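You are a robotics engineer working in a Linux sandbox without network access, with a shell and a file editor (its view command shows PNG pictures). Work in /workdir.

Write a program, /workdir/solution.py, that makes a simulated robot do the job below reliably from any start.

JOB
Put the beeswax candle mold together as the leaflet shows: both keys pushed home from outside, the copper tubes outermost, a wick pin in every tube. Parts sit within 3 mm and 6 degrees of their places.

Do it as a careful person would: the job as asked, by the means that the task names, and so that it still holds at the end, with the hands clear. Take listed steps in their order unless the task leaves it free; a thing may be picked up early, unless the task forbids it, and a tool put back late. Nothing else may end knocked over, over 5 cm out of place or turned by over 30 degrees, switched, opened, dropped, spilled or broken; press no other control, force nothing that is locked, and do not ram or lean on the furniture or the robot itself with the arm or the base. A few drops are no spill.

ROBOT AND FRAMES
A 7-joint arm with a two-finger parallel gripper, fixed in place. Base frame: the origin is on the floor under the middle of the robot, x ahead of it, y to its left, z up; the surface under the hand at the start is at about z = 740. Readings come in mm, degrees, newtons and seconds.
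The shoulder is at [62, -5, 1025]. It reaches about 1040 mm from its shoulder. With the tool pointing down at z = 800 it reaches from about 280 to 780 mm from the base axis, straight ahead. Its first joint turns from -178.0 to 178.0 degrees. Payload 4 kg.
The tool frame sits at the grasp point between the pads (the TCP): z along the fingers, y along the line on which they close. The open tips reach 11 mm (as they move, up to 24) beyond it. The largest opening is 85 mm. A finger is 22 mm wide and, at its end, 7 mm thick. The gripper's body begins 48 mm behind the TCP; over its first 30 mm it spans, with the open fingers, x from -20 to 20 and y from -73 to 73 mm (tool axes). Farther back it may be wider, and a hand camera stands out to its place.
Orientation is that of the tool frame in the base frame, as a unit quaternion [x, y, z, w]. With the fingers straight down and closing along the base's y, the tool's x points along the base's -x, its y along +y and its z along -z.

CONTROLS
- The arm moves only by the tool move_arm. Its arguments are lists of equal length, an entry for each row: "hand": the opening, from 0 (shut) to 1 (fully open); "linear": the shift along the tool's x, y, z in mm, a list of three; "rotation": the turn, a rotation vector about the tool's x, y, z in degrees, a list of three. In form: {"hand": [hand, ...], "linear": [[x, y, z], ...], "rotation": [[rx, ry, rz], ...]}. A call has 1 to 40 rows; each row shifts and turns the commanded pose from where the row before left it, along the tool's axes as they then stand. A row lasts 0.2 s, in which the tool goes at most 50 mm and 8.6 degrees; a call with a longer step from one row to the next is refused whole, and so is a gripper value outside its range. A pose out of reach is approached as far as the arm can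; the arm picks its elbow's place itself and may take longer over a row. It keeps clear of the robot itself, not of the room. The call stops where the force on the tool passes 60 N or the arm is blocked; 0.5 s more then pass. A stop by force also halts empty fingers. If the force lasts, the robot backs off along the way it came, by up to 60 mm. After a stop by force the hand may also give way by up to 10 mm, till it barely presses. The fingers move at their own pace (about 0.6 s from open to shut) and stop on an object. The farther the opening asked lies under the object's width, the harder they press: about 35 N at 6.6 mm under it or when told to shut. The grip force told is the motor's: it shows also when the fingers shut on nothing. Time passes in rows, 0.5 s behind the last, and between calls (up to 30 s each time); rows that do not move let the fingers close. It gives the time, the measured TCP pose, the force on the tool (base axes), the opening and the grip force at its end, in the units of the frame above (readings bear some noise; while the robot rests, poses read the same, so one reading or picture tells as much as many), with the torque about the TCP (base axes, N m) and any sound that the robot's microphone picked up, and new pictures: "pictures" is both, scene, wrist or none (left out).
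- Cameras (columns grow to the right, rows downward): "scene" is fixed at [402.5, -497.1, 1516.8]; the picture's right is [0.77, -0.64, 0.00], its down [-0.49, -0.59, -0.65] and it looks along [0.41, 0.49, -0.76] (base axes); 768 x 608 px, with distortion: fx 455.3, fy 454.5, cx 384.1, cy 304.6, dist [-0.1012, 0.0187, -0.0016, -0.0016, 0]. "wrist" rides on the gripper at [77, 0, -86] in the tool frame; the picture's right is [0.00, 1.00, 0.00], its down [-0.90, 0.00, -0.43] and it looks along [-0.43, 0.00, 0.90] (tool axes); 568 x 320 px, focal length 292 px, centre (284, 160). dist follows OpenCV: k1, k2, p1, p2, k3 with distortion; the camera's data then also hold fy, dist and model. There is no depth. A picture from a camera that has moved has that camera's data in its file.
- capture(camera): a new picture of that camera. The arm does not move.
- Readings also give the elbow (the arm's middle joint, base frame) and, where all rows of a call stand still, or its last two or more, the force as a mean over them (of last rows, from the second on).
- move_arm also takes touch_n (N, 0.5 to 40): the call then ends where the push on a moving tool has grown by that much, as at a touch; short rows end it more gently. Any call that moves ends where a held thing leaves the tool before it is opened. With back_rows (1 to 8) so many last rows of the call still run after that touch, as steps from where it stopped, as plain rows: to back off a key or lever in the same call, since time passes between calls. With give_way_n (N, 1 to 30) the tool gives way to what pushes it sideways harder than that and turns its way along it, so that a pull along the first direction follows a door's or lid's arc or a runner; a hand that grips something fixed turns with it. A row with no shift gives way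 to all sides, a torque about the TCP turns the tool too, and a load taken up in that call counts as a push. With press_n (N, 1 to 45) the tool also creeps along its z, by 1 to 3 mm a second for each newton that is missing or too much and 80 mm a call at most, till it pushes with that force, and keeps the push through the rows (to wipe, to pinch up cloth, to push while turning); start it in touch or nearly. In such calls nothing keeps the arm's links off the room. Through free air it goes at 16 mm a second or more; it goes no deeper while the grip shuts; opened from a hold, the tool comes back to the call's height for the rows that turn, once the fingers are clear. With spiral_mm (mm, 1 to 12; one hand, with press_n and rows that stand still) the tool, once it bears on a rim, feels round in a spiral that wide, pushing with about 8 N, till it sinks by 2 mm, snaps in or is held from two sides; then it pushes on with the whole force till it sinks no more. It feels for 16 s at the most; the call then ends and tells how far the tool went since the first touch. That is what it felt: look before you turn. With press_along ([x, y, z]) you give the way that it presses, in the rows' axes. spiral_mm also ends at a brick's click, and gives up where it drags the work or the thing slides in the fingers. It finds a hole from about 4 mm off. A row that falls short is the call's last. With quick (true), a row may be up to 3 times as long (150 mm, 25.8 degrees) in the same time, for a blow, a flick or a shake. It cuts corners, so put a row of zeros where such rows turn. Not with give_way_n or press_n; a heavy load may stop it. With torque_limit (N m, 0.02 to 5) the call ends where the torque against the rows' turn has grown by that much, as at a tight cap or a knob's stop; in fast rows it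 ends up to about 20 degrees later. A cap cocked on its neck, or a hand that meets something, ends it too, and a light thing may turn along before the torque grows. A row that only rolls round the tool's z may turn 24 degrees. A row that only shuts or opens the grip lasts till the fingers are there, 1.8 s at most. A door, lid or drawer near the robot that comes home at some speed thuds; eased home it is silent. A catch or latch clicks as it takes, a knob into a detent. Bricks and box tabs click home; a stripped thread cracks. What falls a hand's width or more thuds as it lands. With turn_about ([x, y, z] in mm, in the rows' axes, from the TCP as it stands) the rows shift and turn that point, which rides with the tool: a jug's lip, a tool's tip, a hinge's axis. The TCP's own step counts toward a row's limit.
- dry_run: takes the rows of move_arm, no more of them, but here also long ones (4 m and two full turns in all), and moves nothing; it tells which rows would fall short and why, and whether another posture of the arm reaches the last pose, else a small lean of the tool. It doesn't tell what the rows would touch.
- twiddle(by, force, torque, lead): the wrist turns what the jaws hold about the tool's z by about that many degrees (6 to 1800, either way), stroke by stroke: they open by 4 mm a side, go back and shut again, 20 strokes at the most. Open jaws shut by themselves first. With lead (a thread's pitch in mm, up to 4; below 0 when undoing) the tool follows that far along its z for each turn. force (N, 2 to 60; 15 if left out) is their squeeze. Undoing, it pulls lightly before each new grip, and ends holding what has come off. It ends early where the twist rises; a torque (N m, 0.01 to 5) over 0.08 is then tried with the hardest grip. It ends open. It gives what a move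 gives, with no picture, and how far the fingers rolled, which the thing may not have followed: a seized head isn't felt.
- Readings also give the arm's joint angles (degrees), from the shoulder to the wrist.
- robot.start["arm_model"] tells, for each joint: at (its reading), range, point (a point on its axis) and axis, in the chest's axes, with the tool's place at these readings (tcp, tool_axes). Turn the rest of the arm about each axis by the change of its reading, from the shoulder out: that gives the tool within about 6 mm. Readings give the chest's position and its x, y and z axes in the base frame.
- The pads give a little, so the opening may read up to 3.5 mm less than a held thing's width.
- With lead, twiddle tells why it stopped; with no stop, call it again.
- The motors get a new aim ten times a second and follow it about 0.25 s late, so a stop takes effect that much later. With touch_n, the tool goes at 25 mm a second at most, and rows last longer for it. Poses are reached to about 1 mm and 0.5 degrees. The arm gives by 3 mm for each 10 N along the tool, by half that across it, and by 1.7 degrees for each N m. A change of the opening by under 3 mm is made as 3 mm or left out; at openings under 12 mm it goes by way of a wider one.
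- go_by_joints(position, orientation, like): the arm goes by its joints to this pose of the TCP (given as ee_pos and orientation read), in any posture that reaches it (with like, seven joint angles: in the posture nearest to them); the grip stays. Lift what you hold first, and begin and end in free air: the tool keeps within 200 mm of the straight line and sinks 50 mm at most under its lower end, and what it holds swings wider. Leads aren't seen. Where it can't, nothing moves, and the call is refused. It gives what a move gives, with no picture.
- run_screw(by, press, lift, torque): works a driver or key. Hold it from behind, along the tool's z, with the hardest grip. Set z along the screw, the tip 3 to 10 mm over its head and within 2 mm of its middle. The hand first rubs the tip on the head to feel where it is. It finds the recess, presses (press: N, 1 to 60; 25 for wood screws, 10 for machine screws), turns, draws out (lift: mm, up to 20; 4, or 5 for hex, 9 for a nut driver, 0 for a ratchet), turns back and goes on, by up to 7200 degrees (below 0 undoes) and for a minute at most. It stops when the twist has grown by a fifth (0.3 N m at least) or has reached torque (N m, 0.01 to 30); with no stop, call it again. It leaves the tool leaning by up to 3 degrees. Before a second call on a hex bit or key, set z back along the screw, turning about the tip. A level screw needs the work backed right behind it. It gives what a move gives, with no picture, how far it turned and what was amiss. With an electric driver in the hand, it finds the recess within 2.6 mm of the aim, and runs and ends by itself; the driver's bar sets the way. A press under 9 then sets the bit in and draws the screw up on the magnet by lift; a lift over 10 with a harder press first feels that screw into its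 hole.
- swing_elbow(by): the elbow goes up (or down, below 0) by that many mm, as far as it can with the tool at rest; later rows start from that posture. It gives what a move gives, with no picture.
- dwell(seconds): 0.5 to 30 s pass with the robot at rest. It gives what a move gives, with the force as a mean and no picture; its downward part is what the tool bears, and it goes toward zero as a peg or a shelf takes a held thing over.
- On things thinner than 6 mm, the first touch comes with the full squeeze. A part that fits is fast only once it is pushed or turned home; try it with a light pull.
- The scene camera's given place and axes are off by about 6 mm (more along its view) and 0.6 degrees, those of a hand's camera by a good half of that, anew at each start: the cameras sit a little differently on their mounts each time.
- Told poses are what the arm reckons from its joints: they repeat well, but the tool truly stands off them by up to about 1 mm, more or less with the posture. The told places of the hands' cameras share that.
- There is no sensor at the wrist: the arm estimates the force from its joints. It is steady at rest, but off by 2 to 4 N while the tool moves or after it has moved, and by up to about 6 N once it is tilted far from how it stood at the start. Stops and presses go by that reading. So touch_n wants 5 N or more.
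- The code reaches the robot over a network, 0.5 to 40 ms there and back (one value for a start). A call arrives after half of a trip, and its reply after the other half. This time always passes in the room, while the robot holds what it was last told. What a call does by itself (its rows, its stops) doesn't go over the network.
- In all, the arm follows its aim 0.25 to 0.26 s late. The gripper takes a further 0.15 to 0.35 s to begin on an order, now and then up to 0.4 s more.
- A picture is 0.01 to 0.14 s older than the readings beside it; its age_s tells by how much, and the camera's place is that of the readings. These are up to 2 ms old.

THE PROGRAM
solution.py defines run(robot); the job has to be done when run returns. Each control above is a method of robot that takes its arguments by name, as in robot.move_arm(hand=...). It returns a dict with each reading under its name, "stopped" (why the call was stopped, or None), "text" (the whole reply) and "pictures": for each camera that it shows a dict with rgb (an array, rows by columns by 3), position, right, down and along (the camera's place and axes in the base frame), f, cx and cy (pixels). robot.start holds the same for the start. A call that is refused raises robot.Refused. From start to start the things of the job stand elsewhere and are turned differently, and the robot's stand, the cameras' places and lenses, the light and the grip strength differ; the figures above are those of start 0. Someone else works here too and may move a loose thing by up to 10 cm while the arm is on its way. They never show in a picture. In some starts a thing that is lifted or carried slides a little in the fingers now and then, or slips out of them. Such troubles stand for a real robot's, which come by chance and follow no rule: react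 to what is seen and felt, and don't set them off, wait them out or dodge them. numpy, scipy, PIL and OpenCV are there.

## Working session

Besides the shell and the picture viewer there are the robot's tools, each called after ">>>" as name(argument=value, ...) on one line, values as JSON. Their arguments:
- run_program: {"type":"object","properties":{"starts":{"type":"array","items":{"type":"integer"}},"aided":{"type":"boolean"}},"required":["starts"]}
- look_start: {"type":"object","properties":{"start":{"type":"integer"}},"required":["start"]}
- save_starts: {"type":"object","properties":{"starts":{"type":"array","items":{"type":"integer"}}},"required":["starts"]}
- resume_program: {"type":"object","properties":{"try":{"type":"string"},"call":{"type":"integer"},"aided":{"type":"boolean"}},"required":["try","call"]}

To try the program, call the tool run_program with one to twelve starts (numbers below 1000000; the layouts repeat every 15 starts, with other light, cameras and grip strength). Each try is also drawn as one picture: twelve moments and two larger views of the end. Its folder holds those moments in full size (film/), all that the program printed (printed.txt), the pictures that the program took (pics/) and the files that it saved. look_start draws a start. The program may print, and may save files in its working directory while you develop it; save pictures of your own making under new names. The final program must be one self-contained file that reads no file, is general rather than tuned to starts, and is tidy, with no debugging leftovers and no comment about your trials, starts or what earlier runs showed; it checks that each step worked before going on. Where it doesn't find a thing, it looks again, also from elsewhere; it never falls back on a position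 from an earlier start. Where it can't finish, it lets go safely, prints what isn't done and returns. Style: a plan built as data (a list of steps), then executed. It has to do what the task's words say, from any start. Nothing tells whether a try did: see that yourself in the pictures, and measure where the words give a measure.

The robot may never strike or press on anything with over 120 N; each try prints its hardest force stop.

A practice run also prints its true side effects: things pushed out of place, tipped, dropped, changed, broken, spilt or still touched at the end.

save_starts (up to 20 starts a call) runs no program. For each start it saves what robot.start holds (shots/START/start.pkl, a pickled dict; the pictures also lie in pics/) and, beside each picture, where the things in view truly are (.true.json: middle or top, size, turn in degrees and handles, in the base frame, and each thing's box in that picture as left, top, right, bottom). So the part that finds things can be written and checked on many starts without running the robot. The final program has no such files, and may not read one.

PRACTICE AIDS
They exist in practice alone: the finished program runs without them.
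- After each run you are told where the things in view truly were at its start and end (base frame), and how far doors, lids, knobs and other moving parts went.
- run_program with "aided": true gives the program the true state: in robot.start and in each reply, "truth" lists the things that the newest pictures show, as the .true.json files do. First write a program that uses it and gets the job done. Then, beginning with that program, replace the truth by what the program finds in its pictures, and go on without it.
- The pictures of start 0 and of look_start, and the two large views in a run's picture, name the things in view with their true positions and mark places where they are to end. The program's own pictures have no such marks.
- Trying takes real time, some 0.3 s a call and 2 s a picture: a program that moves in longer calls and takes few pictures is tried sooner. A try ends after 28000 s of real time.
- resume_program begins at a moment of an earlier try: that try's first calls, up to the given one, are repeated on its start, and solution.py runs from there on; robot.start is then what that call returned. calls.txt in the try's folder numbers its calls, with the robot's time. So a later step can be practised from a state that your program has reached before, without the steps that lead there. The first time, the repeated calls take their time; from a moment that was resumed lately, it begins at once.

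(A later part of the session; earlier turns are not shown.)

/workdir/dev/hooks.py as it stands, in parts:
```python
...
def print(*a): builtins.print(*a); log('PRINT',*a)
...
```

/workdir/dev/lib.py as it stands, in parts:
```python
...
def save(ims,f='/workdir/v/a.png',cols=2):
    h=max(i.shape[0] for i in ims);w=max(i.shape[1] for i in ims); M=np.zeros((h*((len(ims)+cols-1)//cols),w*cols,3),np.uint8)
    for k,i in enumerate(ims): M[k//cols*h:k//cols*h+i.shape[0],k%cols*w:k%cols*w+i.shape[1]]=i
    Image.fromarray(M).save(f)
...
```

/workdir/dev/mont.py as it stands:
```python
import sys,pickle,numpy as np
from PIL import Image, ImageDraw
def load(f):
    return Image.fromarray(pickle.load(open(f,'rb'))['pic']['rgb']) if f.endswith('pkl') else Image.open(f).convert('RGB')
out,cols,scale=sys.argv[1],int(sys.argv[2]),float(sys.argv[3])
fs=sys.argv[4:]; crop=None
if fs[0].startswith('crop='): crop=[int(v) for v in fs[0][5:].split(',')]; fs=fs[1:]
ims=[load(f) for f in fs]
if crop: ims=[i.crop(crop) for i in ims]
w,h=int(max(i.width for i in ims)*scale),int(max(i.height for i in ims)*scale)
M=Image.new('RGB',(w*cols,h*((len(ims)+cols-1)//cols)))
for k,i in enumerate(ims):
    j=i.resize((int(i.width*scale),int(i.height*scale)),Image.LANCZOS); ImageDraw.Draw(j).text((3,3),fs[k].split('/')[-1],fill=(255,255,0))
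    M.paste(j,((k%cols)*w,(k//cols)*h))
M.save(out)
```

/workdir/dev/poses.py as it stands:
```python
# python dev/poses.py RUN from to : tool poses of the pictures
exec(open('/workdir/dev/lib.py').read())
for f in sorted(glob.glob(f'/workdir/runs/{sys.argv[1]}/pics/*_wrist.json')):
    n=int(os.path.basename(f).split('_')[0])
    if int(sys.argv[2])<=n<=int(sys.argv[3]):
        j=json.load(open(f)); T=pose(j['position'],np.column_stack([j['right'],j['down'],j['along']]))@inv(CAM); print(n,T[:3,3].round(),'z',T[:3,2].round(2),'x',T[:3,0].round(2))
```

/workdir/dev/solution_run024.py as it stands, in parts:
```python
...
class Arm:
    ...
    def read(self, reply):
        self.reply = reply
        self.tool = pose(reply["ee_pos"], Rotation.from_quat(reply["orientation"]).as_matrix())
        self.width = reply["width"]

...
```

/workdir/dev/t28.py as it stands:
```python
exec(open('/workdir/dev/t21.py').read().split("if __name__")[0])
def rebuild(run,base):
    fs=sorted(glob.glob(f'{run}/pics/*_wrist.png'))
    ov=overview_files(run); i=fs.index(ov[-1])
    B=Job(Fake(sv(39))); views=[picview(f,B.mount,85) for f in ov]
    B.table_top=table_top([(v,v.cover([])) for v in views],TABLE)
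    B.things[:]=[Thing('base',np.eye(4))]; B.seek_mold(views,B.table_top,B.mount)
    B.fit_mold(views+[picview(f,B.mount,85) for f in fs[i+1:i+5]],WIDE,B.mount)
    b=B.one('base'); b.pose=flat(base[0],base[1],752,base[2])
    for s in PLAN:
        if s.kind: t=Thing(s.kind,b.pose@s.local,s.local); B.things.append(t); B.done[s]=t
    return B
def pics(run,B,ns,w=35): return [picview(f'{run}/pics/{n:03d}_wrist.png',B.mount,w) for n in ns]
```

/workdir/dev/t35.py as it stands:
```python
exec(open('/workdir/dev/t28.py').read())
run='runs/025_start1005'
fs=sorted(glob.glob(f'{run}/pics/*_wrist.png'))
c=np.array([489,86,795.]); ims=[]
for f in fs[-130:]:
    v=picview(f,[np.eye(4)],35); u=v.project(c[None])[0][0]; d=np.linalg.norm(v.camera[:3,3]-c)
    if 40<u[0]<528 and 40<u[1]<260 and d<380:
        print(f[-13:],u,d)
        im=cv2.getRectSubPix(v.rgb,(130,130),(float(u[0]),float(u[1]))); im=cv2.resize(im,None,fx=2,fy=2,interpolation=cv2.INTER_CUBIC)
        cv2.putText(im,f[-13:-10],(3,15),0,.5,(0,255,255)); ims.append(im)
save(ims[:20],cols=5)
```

View /workdir/v/a.png

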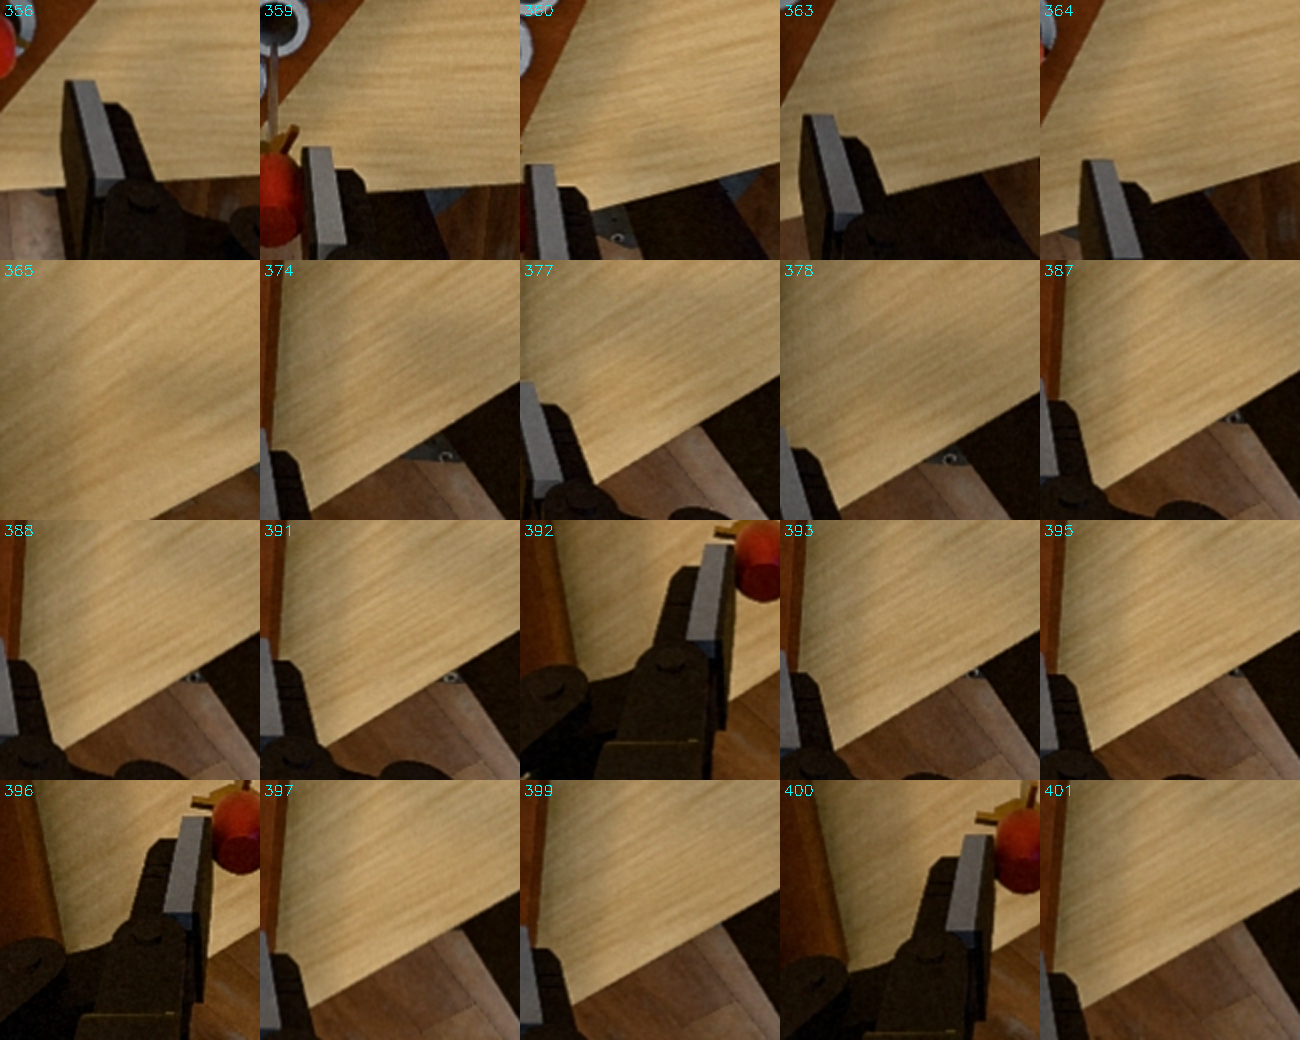

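```bash
cd /workdir; sed -i 's/save(ims\[:20\],cols=5)/save(ims[-15:],cols=5)/' dev/t35.py; python dev/t35.py >/dev/null; P=runs/025_start1005/pics; python dev/mont.py v/b.png 4 0.6 $(for n in $(seq 386 417); do echo $P/${n}_wrist.png; done); python dev/poses.py runs/025_start1005 384 418
```

```text
Traceback (most recent call last):
  File "/workdir/dev/mont.py", line 8, in <module>
    ims=[load(f) for f in fs]
         ~~~~^^^
  File "/workdir/dev/mont.py", line 4, in load
    return Image.fromarray(pickle.load(open(f,'rb'))['pic']['rgb']) if f.endswith('pkl') else Image.open(f).convert('RGB')
                                                                                              ~~~~~~~~~~^^^
FileNotFoundError: [Errno 2] No such file or directory: 'runs/025_start1005/pics/389_wrist.png'
```

View /workdir/v/a.png

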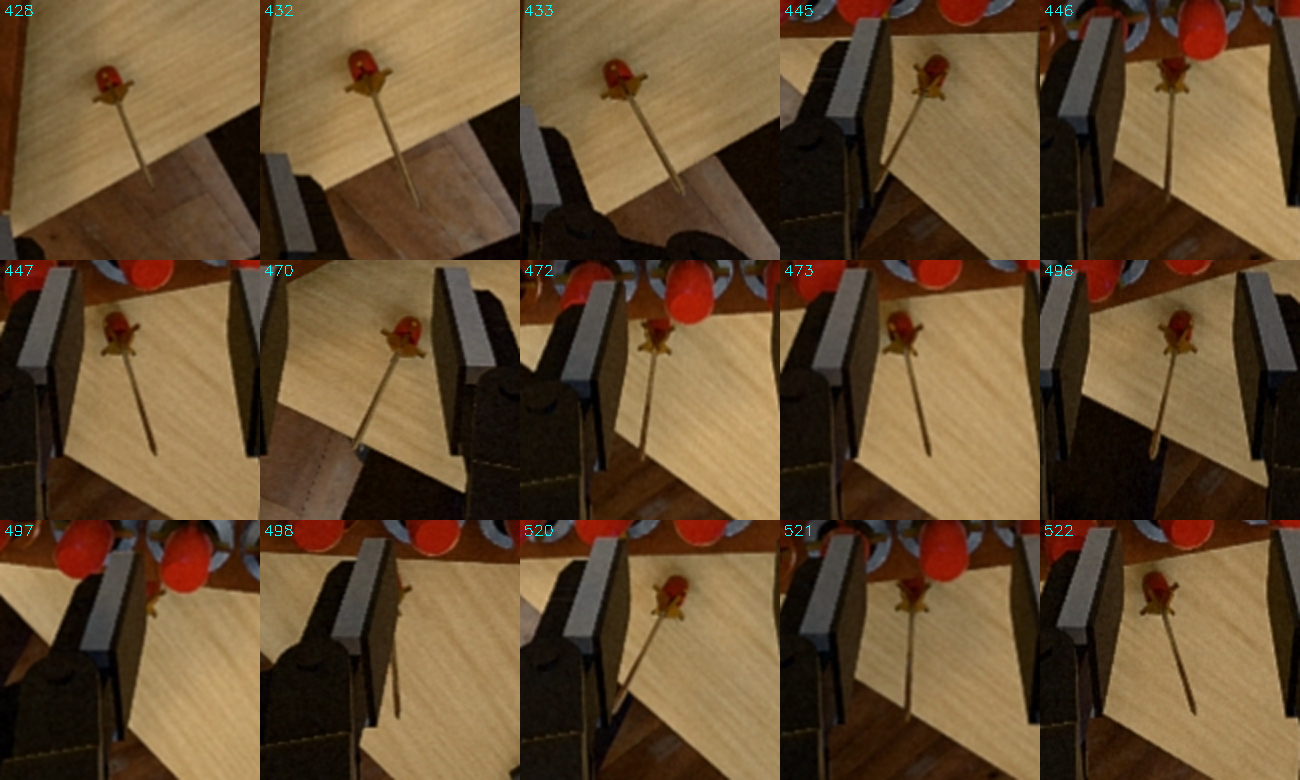

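View /workdir/v/b.png

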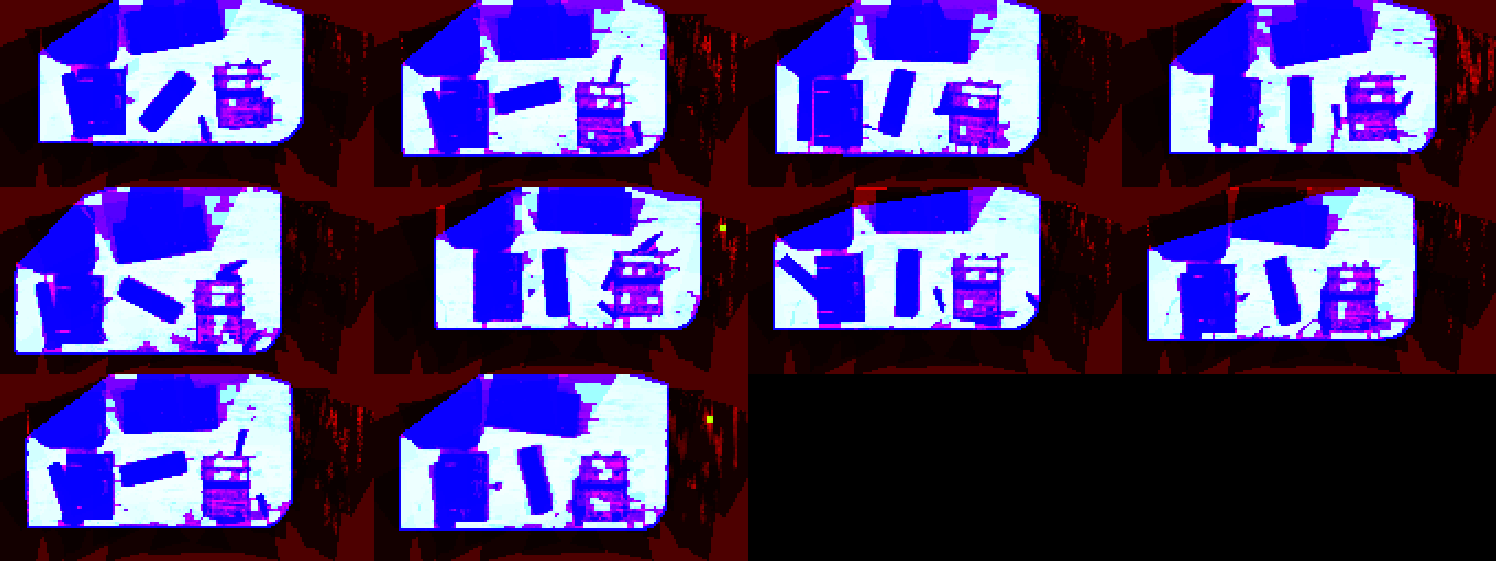

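```bash
cd /workdir; P=runs/025_start1005/pics; python dev/mont.py v/b.png 4 0.6 $(for n in $(seq 380 417); do ls $P/${n}_wrist.png 2>/dev/null; done); cat dev/poses.py; python dev/poses.py 025_start1005 378 430; cat src/40_arm.py
```

```text
# python dev/poses.py RUN from to : tool poses of the pictures
exec(open('/workdir/dev/lib.py').read())
for f in sorted(glob.glob(f'/workdir/runs/{sys.argv[1]}/pics/*_wrist.json')):
    n=int(os.path.basename(f).split('_')[0])
    if int(sys.argv[2])<=n<=int(sys.argv[3]):
        j=json.load(open(f)); T=pose(j['position'],np.column_stack([j['right'],j['down'],j['along']]))@inv(CAM); print(n,T[:3,3].round(),'z',T[:3,2].round(2),'x',T[:3,0].round(2))
378 [582. 137. 943.] z [ 0.02  0.02 -1.  ] x [ 0.77 -0.64  0.  ]
379 [592. 123. 946.] z [ 0.23  0.2  -0.95] x [-0.62 -0.72 -0.31]
380 [ 710. -191.  917.] z [ 0.24  0.21 -0.95] x [-0.62 -0.72 -0.31]
381 [ 734. -138.  901.] z [ 0.   -0.43 -0.9 ] x [-0.73 -0.62  0.3 ]
383 [ 718. -189.  908.] z [-0. -0. -1.] x [ 0.99  0.11 -0.  ]
386 [ 718. -189.  933.] z [-0. -0. -1.] x [ 0.99  0.11 -0.  ]
387 [627. 104. 993.] z [ 0.    0.01 -1.  ] x [ 0.76 -0.64 -0.  ]
388 [627. 104. 991.] z [-0.    0.01 -1.  ] x [ 0.76 -0.64 -0.  ]
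391 [625. 104. 991.] z [-0.01  0.   -1.  ] x [ 0.77 -0.64 -0.  ]
392 [520.  -0. 895.] z [-0.01  0.   -1.  ] x [ 0.77 -0.64 -0.  ]
393 [626. 104. 991.] z [-0.03  0.03 -1.  ] x [ 0.77 -0.64 -0.04]
395 [626. 104. 990.] z [-0.03  0.03 -1.  ] x [ 0.77 -0.64 -0.04]
396 [520.  -1. 895.] z [-0.03  0.03 -1.  ] x [ 0.77 -0.64 -0.04]
397 [625. 104. 991.] z [-0.07  0.06 -1.  ] x [ 0.77 -0.63 -0.09]
399 [628. 102. 991.] z [-0.07  0.06 -1.  ] x [ 0.77 -0.63 -0.09]
400 [520.  -1. 895.] z [-0.07  0.06 -1.  ] x [ 0.77 -0.63 -0.1 ]
401 [627. 104. 991.] z [-0.11  0.1  -0.99] x [ 0.76 -0.63 -0.15]
403 [625. 105. 991.] z [-0.11  0.1  -0.99] x [ 0.76 -0.63 -0.15]
404 [521.  -1. 895.] z [-0.11  0.1  -0.99] x [ 0.76 -0.63 -0.15]
405 [628. 103. 990.] z [-0.17  0.15 -0.97] x [ 0.75 -0.62 -0.23]
407 [631.  98. 990.] z [-0.17  0.15 -0.97] x [ 0.75 -0.62 -0.23]
409 [522.  -3. 894.] z [-0.17  0.15 -0.97] x [ 0.75 -0.62 -0.23]
410 [ 628.  103. 1003.] z [-0.16  0.13 -0.98] x [ 0.76 -0.62 -0.2 ]
412 [ 628.  102. 1048.] z [-0.16  0.13 -0.98] x [ 0.76 -0.62 -0.2 ]
413 [ 592.  -15. 1002.] z [ 0.22  0.38 -0.9 ] x [ 0.69 -0.71 -0.14]
414 [ 520.  138. 1008.] z [ 0.49 -0.23 -0.84] x [ 0.51 -0.71  0.49]
415 [579. 240. 988.] z [ 0.3  -0.51 -0.81] x [0.93 0.33 0.14]
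416 [472. 227. 950.] z [-0.02  0.09 -1.  ] x [0.95 0.31 0.01]
417 [448. 271. 936.] z [ 0.28 -0.46 -0.84] x [0.87 0.49 0.03]
419 [437. 292. 974.] z [ 0.29 -0.46 -0.84] x [0.87 0.49 0.03]
420 [ 686. -235.  904.] z [ 0.26 -0.42 -0.87] x [ 0.79  0.61 -0.07]
421 [ 666. -288.  888.] z [ 0.52  0.19 -0.83] x [0.6  0.61 0.51]
424 [ 723. -255.  908.] z [ 0.02 -0.26 -0.97] x [-0.05  0.97 -0.26]
427 [ 722. -256.  934.] z [ 0.02 -0.26 -0.97] x [-0.05  0.97 -0.26]
428 [628. 103. 991.] z [-0.21  0.15 -0.97] x [ 0.74 -0.62 -0.26]


# ---------------------------------------------------------------- the arm

DOWN = np.diag([1.0, -1.0, -1.0])
FULL_WIDTH = 85.0


def leaning(toward, degrees):
    """The direction that leans from straight down by so many degrees toward a heading."""
    return turn(Z, toward) @ turn(Y, -degrees) @ -Z


def pointing(z, yaw):
    """Tool orientation with the fingers along z, leant there from straight down with the tool's x at this yaw."""
    return align(-Z, z) @ turn(Z, yaw) @ DOWN


def split(A, B):
    """B, with as many poses before it as it takes to get there from A in rows that the arm accepts."""
    d = difference(B, A)
    count = int(max(np.linalg.norm(d[:3]) / 48, np.degrees(np.linalg.norm(d[3:])) / 8.3)) + 1
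    return [nudged(A, d * i / count) for i in range(1, count + 1)]


class Kinematics:
    """Judges tool poses by the arm's posture with its elbow straight up."""

    def __init__(self, start):
        model = start["arm_model"]
        chest = pose(start["chest position"], np.array(start["chest axes"]).T)
        points = apply(chest, model["point"] + [model["tcp"]])
        self.shoulder = np.r_[points[0, :2], points[1, 2]]
        self.upper, self.fore, self.hand = np.linalg.norm(points[[3, 5, 7]] - points[[1, 3, 5]], axis=1)
        self.limits = np.array(model["range"])[[3, 5, 6], 1]

    def elbow(self, T):
        """The wrist's spare reach, and the upper arm and the forearm as vectors."""
        to_wrist = T[..., :3, 3] - self.hand * T[..., :3, 2] - self.shoulder
        far, out = np.linalg.norm(to_wrist, axis=-1, keepdims=True), unit(to_wrist)
        spare = self.upper + self.fore - far[..., 0]
        far = np.clip(far, self.upper - self.fore + 1, self.upper + self.fore - 1)
        along = (far ** 2 + self.upper ** 2 - self.fore ** 2) / (2 * far)
        upper = along * out + np.sqrt(self.upper ** 2 - along ** 2) * unit(Z - out[..., 2:] * out)
        return spare, upper, far * out - upper

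    def posture(self, T):
        """The wrist's spare reach, and the angles of the elbow, the wrist's bend and the wrist's roll."""
        spare, upper, forearm = self.elbow(T)
        hinge = np.cross(T[..., :3, 2], forearm)
        roll = heading([np.vecdot(hinge, T[..., :3, 1]), -np.vecdot(hinge, T[..., :3, 0])])
        return spare, angle(upper, forearm), angle(forearm, T[..., :3, 2]), roll

    def room(self, T):
        """How far the pose is from the nearest limit, counting a degree as a mm; below zero it is out of reach.
        An upper arm that stands upright counts as a limit, for there the first joint can run wild."""
        spare, elbow, bend, roll = self.posture(T)
        upper, forearm = self.elbow(T)[1:]
        lean = 90 - angle(upper, (upper + forearm) * (1, 1, 0))
        return np.min([spare - 8, bend - 14, self.limits[0] - 6 - elbow, self.limits[1] - 6 - bend,
                       self.limits[2] - 3 - np.abs(roll), 3 * (lean - 2)], axis=0)

    def yaw(self, T):
        """The tool's yaw, counted so that it runs on smoothly over the wrist's whole roll."""
        level = align(T[:3, 2], -Z) @ T[:3, 0]
        about = heading(T[:3, 3] - self.shoulder) + self.posture(T)[3]
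        return about + wrap(heading(level) - about)

    def line(self, A, B, step=40.0):
        """Poses from just after A to B, a row apart, that never roll the wrist through its stop."""
        a, b = self.yaw(A), self.yaw(B)
        turning = abs(b - a) + angle(A[:3, 2], B[:3, 2])
        count = int(max(np.linalg.norm(B[:3, 3] - A[:3, 3]) / step, turning / 7.5)) + 1
        return [pose(A[:3, 3] + u * (B[:3, 3] - A[:3, 3]),
                     pointing((1 - u) * A[:3, 2] + u * B[:3, 2], a + u * (b - a)))
                for u in np.arange(1, count + 1) / count]


class Arm:
    """Moves the tool through poses given in the base frame."""

    def __init__(self, robot):
        self.robot = robot
        self.kinematics = Kinematics(robot.start)
        self.read(robot.start)
        self.aim = self.tool
        self.opening = min(self.width, FULL_WIDTH)

    def read(self, reply):
        self.reply = reply
        self.tool = pose(reply["ee_pos"], Rotation.from_quat(reply["orientation"]).as_matrix())
        self.width = reply["width"]

    def call(self, control, **arguments):
        try:
            self.read(getattr(self.robot, control)(**arguments))
        except self.robot.Refused as refusal:
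            raise Trouble(f"{control} was refused: {refusal}") from refusal

    def follow(self, poses, settle=0, picture=False, **options):
        """One row for each pose, then some at rest. Returns why the arm stopped early, or None."""
        poses = [T for a, b in zip([self.aim] + poses, poses) for T in split(a, b)]
        poses += [poses[-1] if poses else self.aim] * settle
        while poses:
            batch, poses = poses[:40], poses[40:]
            rows = [inv(a) @ b for a, b in zip([self.aim] + batch, batch)]
            self.call("move_arm", hand=[float(self.opening / FULL_WIDTH)] * len(rows),
                      linear=[r[:3, 3].tolist() for r in rows], rotation=[rotvec(r[:3, :3]).tolist() for r in rows],
                      pictures="wrist" if picture and not poses else "none", **options)
            error = difference(self.tool, batch[-1])
            if self.reply["stopped"] or np.linalg.norm(error[:3]) > 6:
                self.aim = self.tool
                return self.reply["stopped"] or "fell short"
            self.aim = nudged(batch[-1], error * (0.5 if settle else 0.0))
        return None

    def move(self, *targets, step=40.0, **options):
        poses = []
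        for a, b in zip((self.aim,) + targets, targets):
            poses += self.kinematics.line(a, b, step)
        return self.follow(poses, **options)

    def grip(self, opening):
        self.opening = float(np.clip(opening, 0, FULL_WIDTH))
        self.follow([self.aim])

    def raise_elbow(self):
        """Swings the elbow back up where it has drifted down to one side."""
        sag = (self.kinematics.shoulder + self.kinematics.elbow(self.tool)[1])[2] - self.reply["elbow"][2]
        if sag > 20:
            self.call("swing_elbow", by=float(min(sag, 300)))
            self.aim = self.tool

    @property
    def wound(self):
        """Whether the arm has left its usual posture, with the first joint swung far round or the wrist flipped."""
        first, *_, bend, roll = self.reply["joint angles"]
        flipped = bend < 0 or abs(roll - self.kinematics.posture(self.tool)[3]) > 90
        return flipped or abs(first - heading(self.tool[:3, 3])) > 80

    def unwind(self, T):
        """Goes to a high, free pose by the joints, into the posture with the elbow up."""
        like = [float(heading(T[:3, 3])), 20.0, 0.0, 85.0, 0.0, 60.0, float(self.kinematics.posture(T)[3])]
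        self.call("go_by_joints", position=T[:3, 3].tolist(), like=like,
                  orientation=Rotation.from_matrix(T[:3, :3]).as_quat().tolist())
        self.aim = self.tool
```

View /workdir/v/b.png

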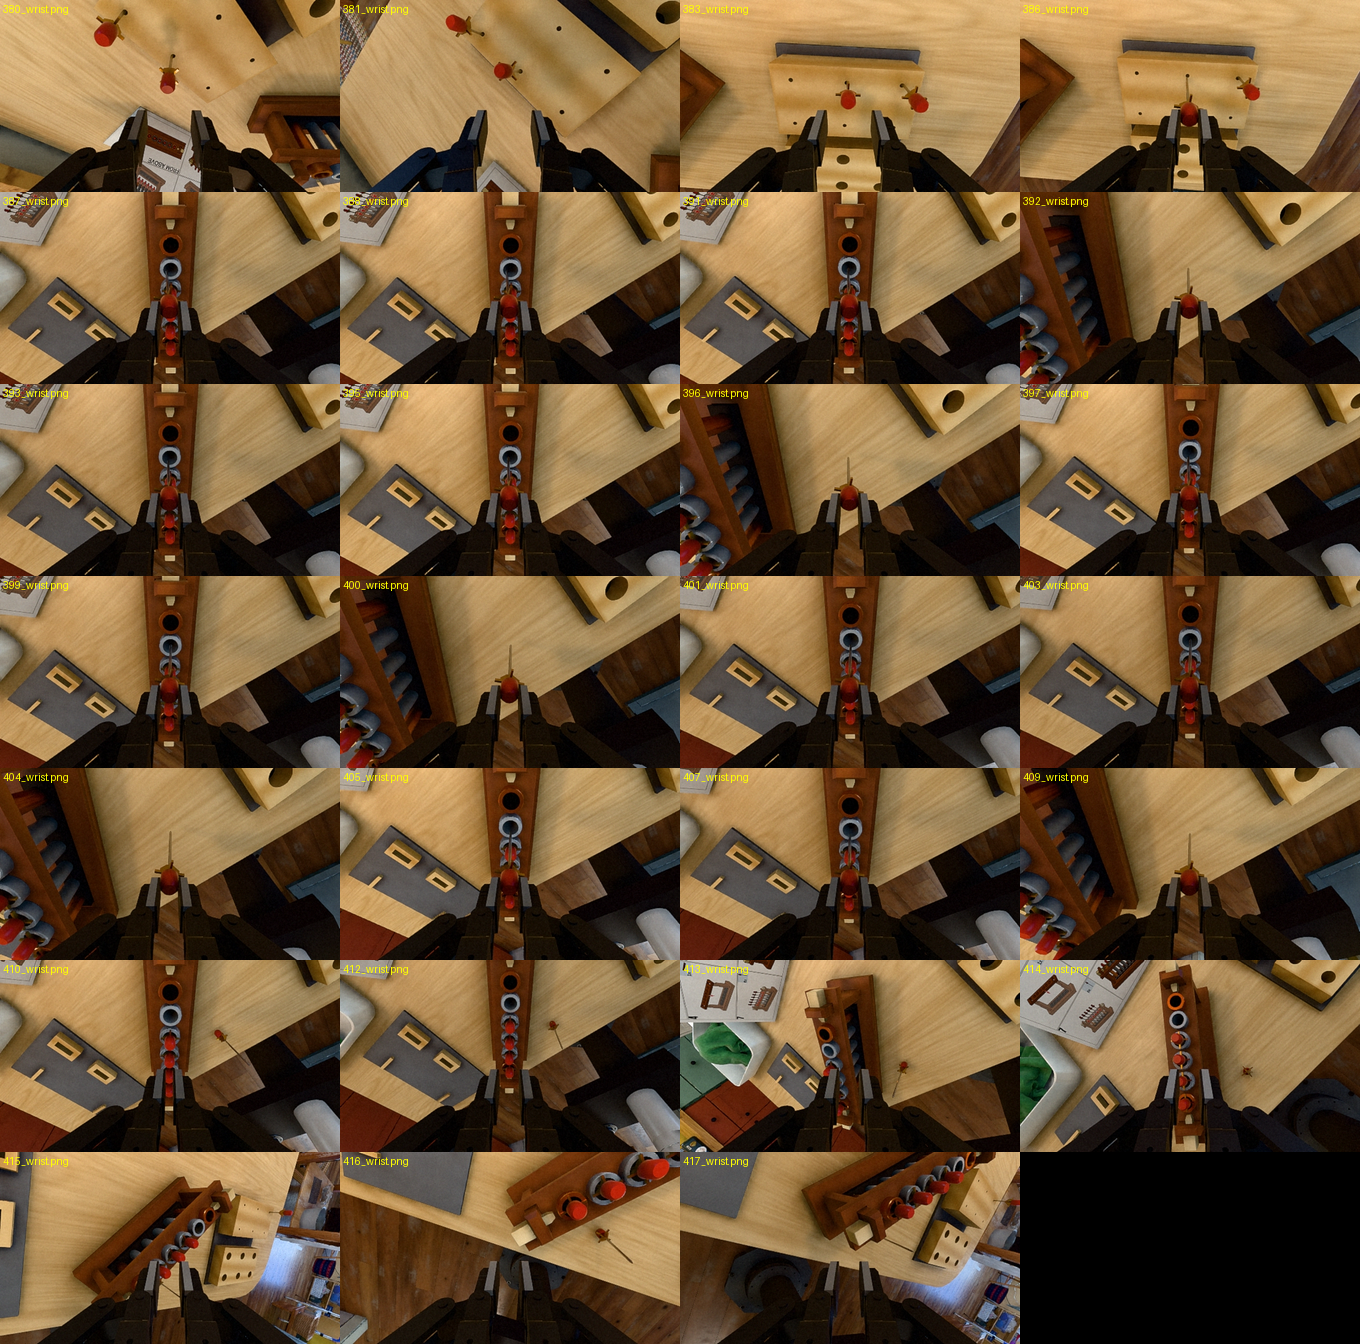

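```bash
cd /workdir; cat > dev/t36.py <<'E'
exec(open('/workdir/dev/lib.py').read())
run=sys.argv[1]; ims=[]
for n in sys.argv[2:]:
    im=np.array(Image.open(f'{run}/pics/{int(n):03d}_wrist.png').convert('RGB'))[80:250,234:334]
    im=cv2.resize(im,None,fx=2.6,fy=2.6,interpolation=cv2.INTER_CUBIC); cv2.putText(im,n,(3,15),0,.5,(0,255,255)); ims.append(im)
save(ims,cols=6)
E
python dev/t36.py runs/025_start1005 372 373 374 386 387 388 391 392 393 395 396 397 399 400 401 404 405 409 2>&1 | tail -1 ; ls runs/025_start1005/pics | sed -n '1,1000p' | grep -E '^3[6-9].*png' | tr '\n' ' '; sed -n 300,345p runs/025_start1005/calls.txt | tr '\n' ';'
```

```text
FileNotFoundError: [Errno 2] No such file or directory: 'runs/025_start1005/pics/372_wrist.png'
360_wrist.png 363_wrist.png 364_wrist.png 365_wrist.png 366_wrist.png 367_wrist.png 369_wrist.png 373_wrist.png 374_wrist.png 377_wrist.png 378_wrist.png 379_wrist.png 380_wrist.png 381_wrist.png 383_wrist.png 386_wrist.png 387_wrist.png 388_wrist.png 391_wrist.png 392_wrist.png 393_wrist.png 395_wrist.png 396_wrist.png 397_wrist.png 399_wrist.png 300 959.6 s move_arm;301 964.7 s move_arm;302 969.5 s move_arm;303 970.4 s move_arm;304 971.7 s move_arm;305 973.4 s move_arm;306 978.0 s move_arm;307 980.1 s move_arm;308 984.0 s move_arm;309 986.9 s move_arm;310 990.3 s move_arm;311 992.9 s move_arm;312 994.0 s move_arm;313 997.1 s move_arm;314 999.0 s move_arm;315 1003.7 s move_arm;316 1004.9 s move_arm;317 1006.2 s move_arm;318 1007.9 s move_arm;319 1011.3 s move_arm;320 1015.2 s move_arm;321 1018.3 s move_arm;322 1020.4 s move_arm;323 1023.9 s move_arm;324 1026.6 s move_arm;325 1027.7 s move_arm;326 1030.0 s move_arm;327 1034.6 s move_arm;328 1039.4 s move_arm;329 1040.3 s move_arm;330 1041.6 s move_arm;331 1043.3 s move_arm;332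 1047.9 s move_arm;333 1052.1 s move_arm;334 1055.0 s move_arm;335 1057.1 s move_arm;336 1063.1 s move_arm;337 1065.6 s move_arm;338 1067.0 s move_arm;339 1069.3 s move_arm;340 1073.6 s move_arm;341 1075.4 s move_arm;342 1079.8 s move_arm;343 1082.6 s move_arm;344 1085.8 s move_arm;345 1089.2 s move_arm;
```

```bash
cd /workdir; python dev/t36.py runs/025_start1005 373 374 386 387 388 391 392 393 395 396 397 399 400 401 403 404 405 409 2>&1 | tail -1; python -c "
from PIL import Image; print(Image.open('/workdir/v/a.png').size)"
```

```text
(1560, 1326)
```

View /workdir/v/a.png

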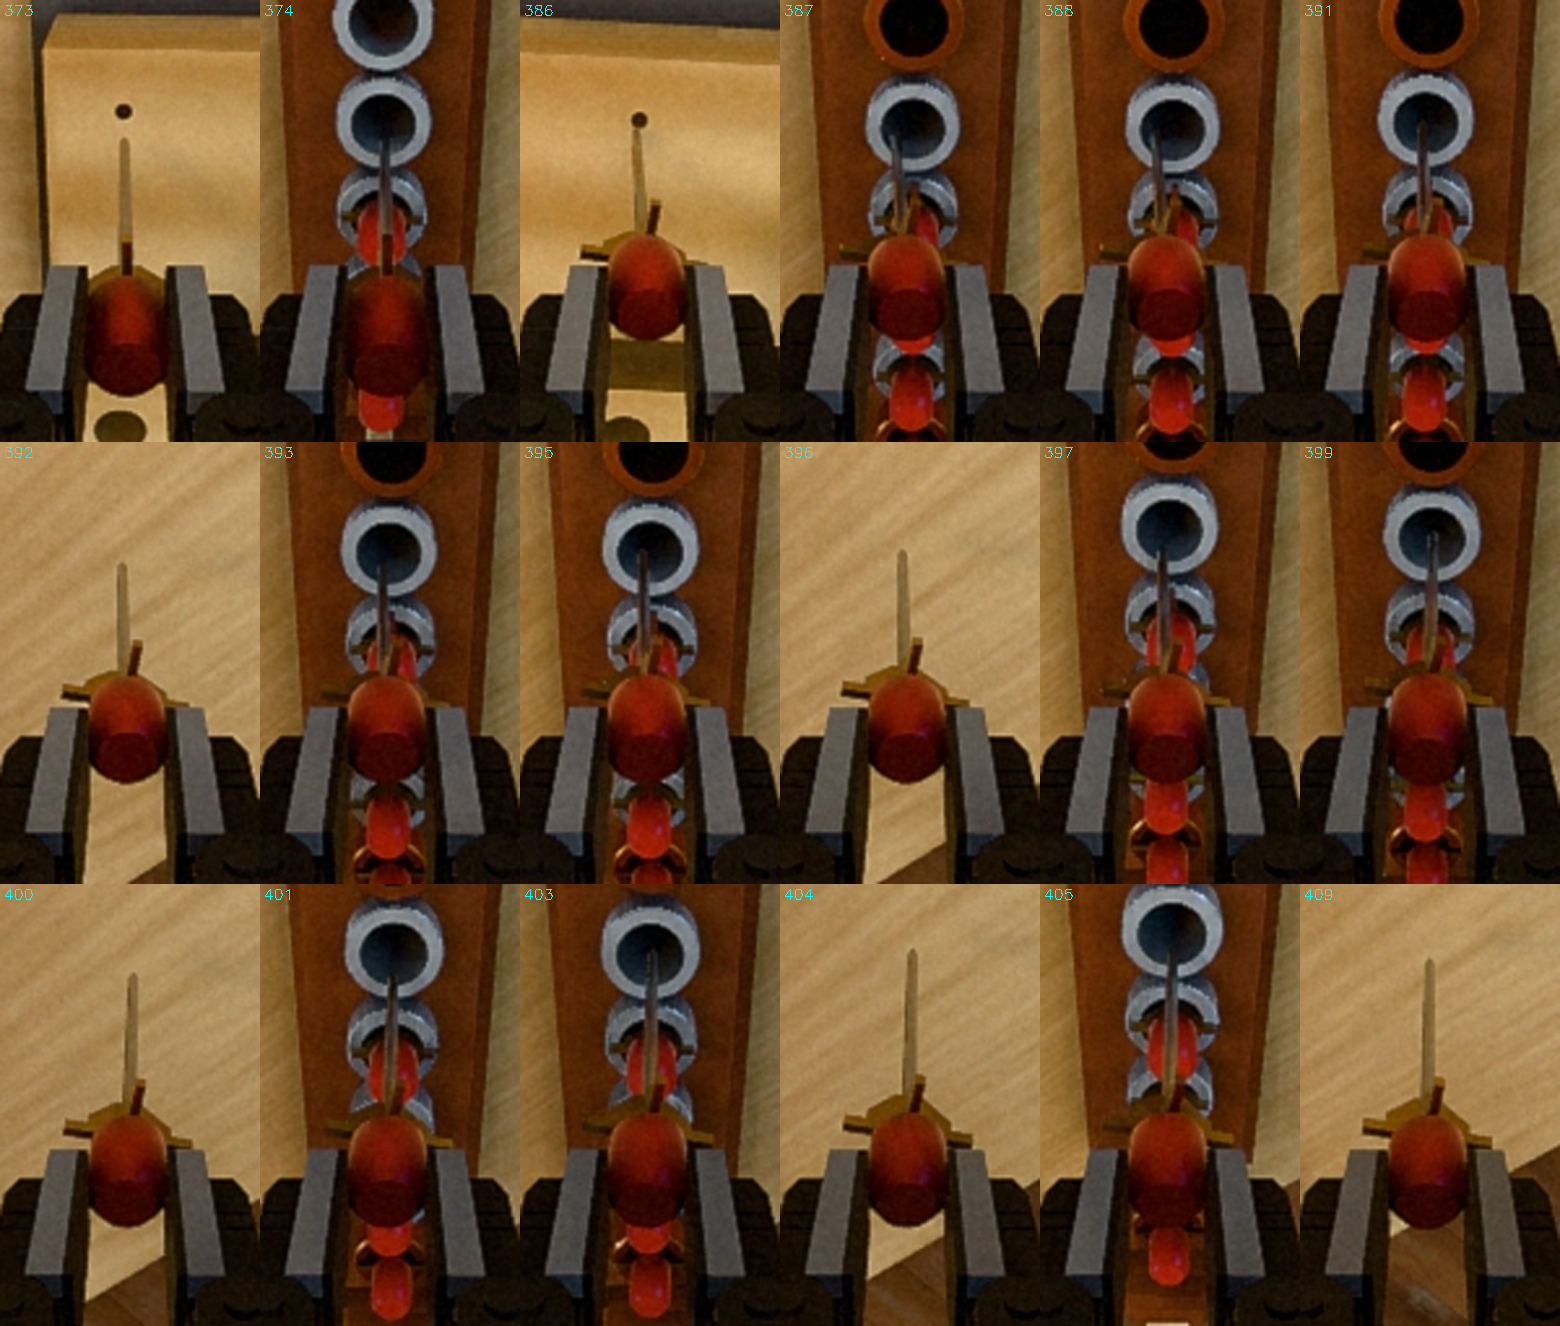

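```bash
cd /workdir; cat dev/hooks.py; grep -l check_hold dev/*.py; ls runs/023_start96 | head -50; sed -n 1,98p src/35_find.py
```

```text
# ---- dev hooks
import time,pickle,builtins,traceback,os
np.set_printoptions(precision=1,suppress=True,linewidth=200)
_T0=time.time(); _J=[None]; _N=[0]
def log(*a):
    j=_J[0]; pre=f'[{_N[0]:3d} {j.arm.reply["t"]:4.0f} {time.time()-_T0:4.0f} {time.process_time():3.0f}]' if j else ''
    with open('log.txt','a') as f: builtins.print(pre,*a,file=f)
def print(*a): builtins.print(*a); log('PRINT',*a)
def dd(A,B,R=np.eye(3)): d=difference(A,B); return f'{R.T@d[:3]} {np.degrees(R.T@d[3:])}'
def _overlay(v,bodies,name):
    im=cv2.resize(v.rgb,None,fx=2,fy=2,interpolation=cv2.INTER_CUBIC)
    for k,(sh,T) in enumerate(bodies):
        for u in (v.edges(sh,T,v.cover([b for j,b in enumerate(bodies) if j!=k]))[1]+.5)*2-.5: cv2.circle(im,(int(round(u[0])),int(round(u[1]))),1,(0,255,255),-1)
    cv2.imwrite(f'o{_N[0]:03d}_{name}.jpg',im[...,::-1])
def _wrap(cls,name,after=None,before=None):
    f=getattr(cls,name)
    def g(self,*a,**k):
        pre=before(self,*a,**k) if before else None
        r=f(self,*a,**k)
        if after: after(self,r,pre,*a,**k)
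        return r
    setattr(cls,name,g)
def _read(self,r,pre,reply):
    if reply is not self.robot.start: _N[0]+=1
    t=reply.get('text','')
    if reply.get('stopped') or 'out of reach' in t or 'sound' in t.lower():
        log('   reply',reply.get('stopped'),'|',' '.join(l for l in t.split('\n') if 'out of reach' in l or 'sound' in l.lower())[:160],'F',np.array(self.reply['contact_force']),'w',self.width)
_wrap(Arm,'read',_read)
_wrap(Bench,'__init__',lambda self,r,p,*a:_J.__setitem__(0,self))
def _state(self,name): pickle.dump((self.mount,[(t.kind,t.pose,t.place) for t in self.things],self.table_top.corners),open(f's{_N[0]:03d}_{name}.pkl','wb'))
_wrap(Bench,'survey',lambda self,*a:(log('survey',dd(self.mount[0],np.eye(4)),{k:sum(t.kind==k for t in self.things) for k in INVENTORY if sum(t.kind==k for t in self.things)!=INVENTORY[k]}),_state(self,'survey')))
_wrap(Hand,'locate',lambda self,r,pre,th,*a,**k:log('locate',th.kind,th.pose[:3,3],'up',(100*th.pose[:3,2]).round(),'moved',round(float(apart(th.kind,th.pose,pre)),1)),lambda self,th,*a,**k:th.pose)
_wrap(Hand,'study',lambda self,r,pre,th,*a,**k:log('  study',th.kind,round(r[0],2),dd(r[1],th.pose)))
_wrap(Job,'sits',lambda self,r,pre,th,*a:log('SEATED' if r else 'NOT SEATED',th.kind))
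def _ch(self,r,pre,view): log('  hold',dd(self.hold,pre),'w',self.arm.width); _overlay(view,[self.held.body]+[t.body for t in self.mold if t.kind in('base','top','end')],'hold')
_wrap(Hand,'check_hold',_ch,lambda self,v:self.hold)
_wrap(Bench,'fit_mold',lambda self,r,pre,*a,**k:log('  mold',round(r,2),dd(self.one('base').pose,pre,pre[:3,:3])),lambda self,*a,**k:self.one('base').pose)
def _pk(self,th,g):
    a=th.pose@g.take.twist@inv(g.hold); K=self.arm.kinematics
    log(f'pick {th.kind} cost {g.cost:.1f} at {g.pinch.centre} w{g.pinch.width} tilt {angle(a[:3,2],-Z):.0f} open {g.take.opening:.0f} room {K.room(a):.0f} to',g.place.carrier and g.place.carrier.kind,g.place.pose[:3,3])
def _pt(self,pl):
    d=self.dock_at(pl); a=pl.pose@d.twist@inv(self.hold); K=self.arm.kinematics
    log(f'put cost {d.cost:.1f} tilt {angle(a[:3,2],-Z):.0f} open {d.opening:.0f} early {d.early} room {K.room(a):.0f} on',pl.carrier and pl.carrier.kind)
_wrap(Hand,'put',None,_pt)
_wrap(Job,'push_home',lambda self,*a:log('  squeezed'))
_wrap(Hand,'shove',None,lambda self,th,tool,shift:log('SHOVE',th.kind,th.pose[:3,3],shift,tool[:3,2]))
_wrap(Job,'set_aside',None,lambda self:log('SET ASIDE'))
_wrap(Hand,'pick',None,_pk)
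_ch0=Hand.check_hold
def _grip(self,r,pre,opening):
    j=_J[0]
    if opening<pre and opening>0: log('  grip err',dd(self.tool,self.aim,self.aim[:3,:3]),'F',np.array(self.reply['contact_force']))
_wrap(Arm,'grip',_grip,lambda self,o:self.opening)
def _post(self,r,pre,reply):
    q=reply['joint angles']; p=self.kinematics.posture(self.tool) if hasattr(self,'kinematics') else None
    sag=(self.kinematics.shoulder+self.kinematics.elbow(self.tool)[1])[2]-reply['elbow'][2]
    with open('joints.txt','a') as f: builtins.print(_N[0],*np.round(q),*np.round(p),round(sag),round(self.kinematics.room(self.tool)),*self.tool[:3,3].round(),*self.tool[:3,2].round(2),file=f)
_wrap(Arm,'read',_post)
_wrap(Bench,'straighten',None,lambda self:self.arm.wound and log('WOUND',self.arm.reply['joint angles']))
_wrap(Job,'inspect',None,lambda self,step:log('=====',step.name))
_wrap(Hand,'check_rod',lambda self,r,pre:(log('  ROD',dd(self.hold,pre)),_overlay(self.view,[(self.held.shape,self.view.tool@self.hold)],'rod')),lambda self:self.hold)
_wrap(Job,'assemble',None,lambda self,step:(log('=====',step.name),_state(self,step.name.replace(' ',''))))
if os.path.exists('/workdir/dev/resume.txt'):
    _sv=Bench.survey
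    def _resumed(self):
        Bench.survey=_sv
        if self.arm.robot.start['t']<1: return self.survey()
        m,th,area=pickle.load(open(open('/workdir/dev/resume.txt').read().strip(),'rb'))
        self.mount[0]=m[0]; self.things[:]=[Thing(*t) for t in th]; self.table_top=Solid(area); self.picture()
        for s in list(PLAN):
            for t in self.things:
                if t.place is not None and t.kind==s.kind and np.linalg.norm((t.place-s.local)[:3,3])<4: t.place[:3,3]=s.local[:3,3]; self.done[s]=t
        self.move_mold(self.one('base').pose)
        if any(s.stage>5 for s in self.done): self.done[[s for s in PLAN if s.action=='inspect'][0]]=None
    Bench.survey=_resumed
dev/hooks.py
dev/solution_run024.py
calls.txt
film
film.png
joints.txt
log.txt
o029_hold.jpg
o032_hold.jpg
o044_hold.jpg
o045_hold.jpg
o057_hold.jpg
o058_hold.jpg
o072_hold.jpg
o074_hold.jpg
o086_hold.jpg
o087_hold.jpg
o088_hold.jpg
o109_hold.jpg
o123_hold.jpg
o124_hold.jpg
o136_hold.jpg
o137_hold.jpg
o147_hold.jpg
o149_hold.jpg
o159_hold.jpg
o161_hold.jpg
o171_hold.jpg
o172_hold.jpg
o183_hold.jpg
o185_hold.jpg
o195_hold.jpg
o197_hold.jpg
o198_hold.jpg
o208_hold.jpg
o209_hold.jpg
o220_hold.jpg
o222_hold.jpg
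o233_hold.jpg
o235_hold.jpg
o245_hold.jpg
o247_hold.jpg
o249_hold.jpg
o272_hold.jpg
o273_hold.jpg
o285_hold.jpg
o286_hold.jpg
o298_hold.jpg
o299_hold.jpg
o311_hold.jpg
o312_hold.jpg
o324_hold.jpg


# ---------------------------------------------------------------- finding and fitting
# A "look" is a view together with its cover: the depth from which on other things hide what lies behind.

def stiffness(shift, tilt, axes=np.eye(3)):
    """How firmly a pose is believed, from its likely errors along (mm) and about (degrees) the axes."""
    spread = np.r_[np.broadcast_to(shift, 3), np.radians(np.broadcast_to(tilt, 3))]
    frame = np.kron(np.eye(2), axes)
    return frame @ np.diag(spread ** -2.0) @ frame.T


LEVEL = stiffness((20, 20, 0.5), (0.1, 0.1, 10))
SURE = {"pin": 0.45}
RANGE = 950.0


def fit(T, members, belief, reaches=(4, 3, 2, 1.5, 1.5), mount=None):
    """Moves a rigid group from T till its edges lie on those of the pictures. Each member is a shape, its pose
    in the group and its looks. With `mount`, the camera's place on the hand is corrected too."""
    expected = T
    for reach in reaches:
        normal, pull = np.zeros((12, 12)), np.zeros(12)
        normal[:6, :6], normal[6:, 6:] = belief, stiffness(4, 0.4) if mount else stiffness(1e-4, 1e-4)
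        pull[:6] = belief @ difference(expected, T)
        if mount:
            pull[6:] = normal[6:, 6:] @ difference(np.eye(4), mount[0])
        for shape, place, looks in members:
            for view, cover in looks:
                points, offset, slope, contrast, _ = view.misfit(shape, T @ place, cover, reach)
                axes, eye = view.camera[:3, :3], view.camera[:3, 3]
                rates = np.hstack([slope, np.cross(points - T[:3, 3], slope),
                                   -slope @ axes, -np.cross(points - eye, slope) @ axes])
                weight = np.clip((contrast - 0.8) / 4, 0, 1) / (1 + (4 * offset / reach) ** 2)
                normal += rates.T @ (rates * weight[:, None])
                pull += rates.T @ (weight * offset)
        change = np.linalg.solve(normal, pull)
        T = nudged(T, change[:6])
        if mount:
            mount[0] = nudged(mount[0], change[6:])
    return T


def fit_part(kind, T, looks, belief, reaches):
    """Fits a single part. A pin that is about upright stands in a hole, and is kept quite upright."""
    if kind == "pin" and angle(T[:3, 2], Z) < 12:
        T = flat(*(apply(T, KNOB) - KNOB), heading(T[:3, 0]))
        belief = belief + stiffness(FAR, (0.01, 0.01, 1))
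    return fit(T, [(SHAPES[kind], np.eye(4), looks)], belief, reaches)


def colour_votes(shape, poses, view, cover):
    """For each pose, how many skin points show their own colour in the view, and how many are to be seen."""
    points, normals, materials = shape.skin
    votes = np.zeros((2, len(poses)))
    for material in sorted(set(materials) & set(COLOURS)):
        own = np.flatnonzero(materials == material)[:60]
        world = points[own] @ poses[:, :3, :3].mT + poses[:, None, :3, 3]
        facing = ((view.camera[:3, 3] - world) * (normals[own] @ poses[:, :3, :3].mT)).sum(-1) > 0
        seen, _, whole = view.seen(world, cover)
        votes += [(view.colour(material)[whole[..., 1], whole[..., 0]] * (seen & facing)).sum(1), (seen & facing).sum(1)]
    return votes


def edge_votes(agreement, seen, groups, count):
    """As colour_votes, for edges: sums in groups of four ways to a pose, so that short edges count too."""
    total, number = (np.bincount(groups, w, 4 * count).reshape(count, 4) for w in (agreement * seen, seen))
    return np.array([(total / np.sqrt(number + 3)).sum(1), (number / np.sqrt(number + 3)).sum(1)])


def likeness(shape, poses, looks):
    """A quick measure of how well each of many poses explains the pictures."""
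    points, tangents, n1, n2, crease = (column[::1 + len(shape.outline[0]) // 300] for column in shape.outline)
    colours, edges = np.zeros((2, 2, len(poses)))
    world, ahead = (p @ poses[:, :3, :3].mT + poses[:, None, :3, 3] for p in (points, points + tangents))
    for view, cover in looks:
        shown = view.may_show(poses[:, :3, 3], shape.radius)
        colours[:, shown] += colour_votes(shape, poses[shown], view, cover)
        eyes = np.einsum("ni,nij->nj", view.camera[:3, 3] - poses[:, :3, 3], poses[:, :3, :3])
        a, b = (eyes @ n.T > (points * n).sum(1) for n in (n1, n2))
        k, i = np.nonzero(((a != b) | (crease & a & b)) & shown[:, None])
        seen, pixels, whole = view.seen(world[k, i], cover)
        ways = way(view.project(ahead[k, i])[0] - pixels, 8)
        edges += edge_votes(view.strokes[ways, whole[:, 1], whole[:, 0]] / 255, seen, 4 * k + ways // 2, len(poses))
    return edges[0] / (edges[1] + 5) * (0.2 + colours[0] / (colours[1] + 5))


def quality(shape, T, looks):
    """How well the pictures bear out the shape at this pose, from 0 to 1."""
    colours, edges = np.zeros((2, 2, 1))
    for view, cover in looks:
        colours += colour_votes(shape, T[None], view, cover)
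        _, offset, _, contrast, ways = view.misfit(shape, T, cover, 2)
        agreement = np.clip((contrast - 0.7) / 2, 0, 1) * np.exp(-(offset / 1.2) ** 2)
        edges += edge_votes(agreement, np.ones(len(ways)), ways, 1)
    return (edges[0] / (edges[1] + 3) * np.minimum(1, 0.1 + 1.5 * colours[0] / (colours[1] + 1))).item()
```

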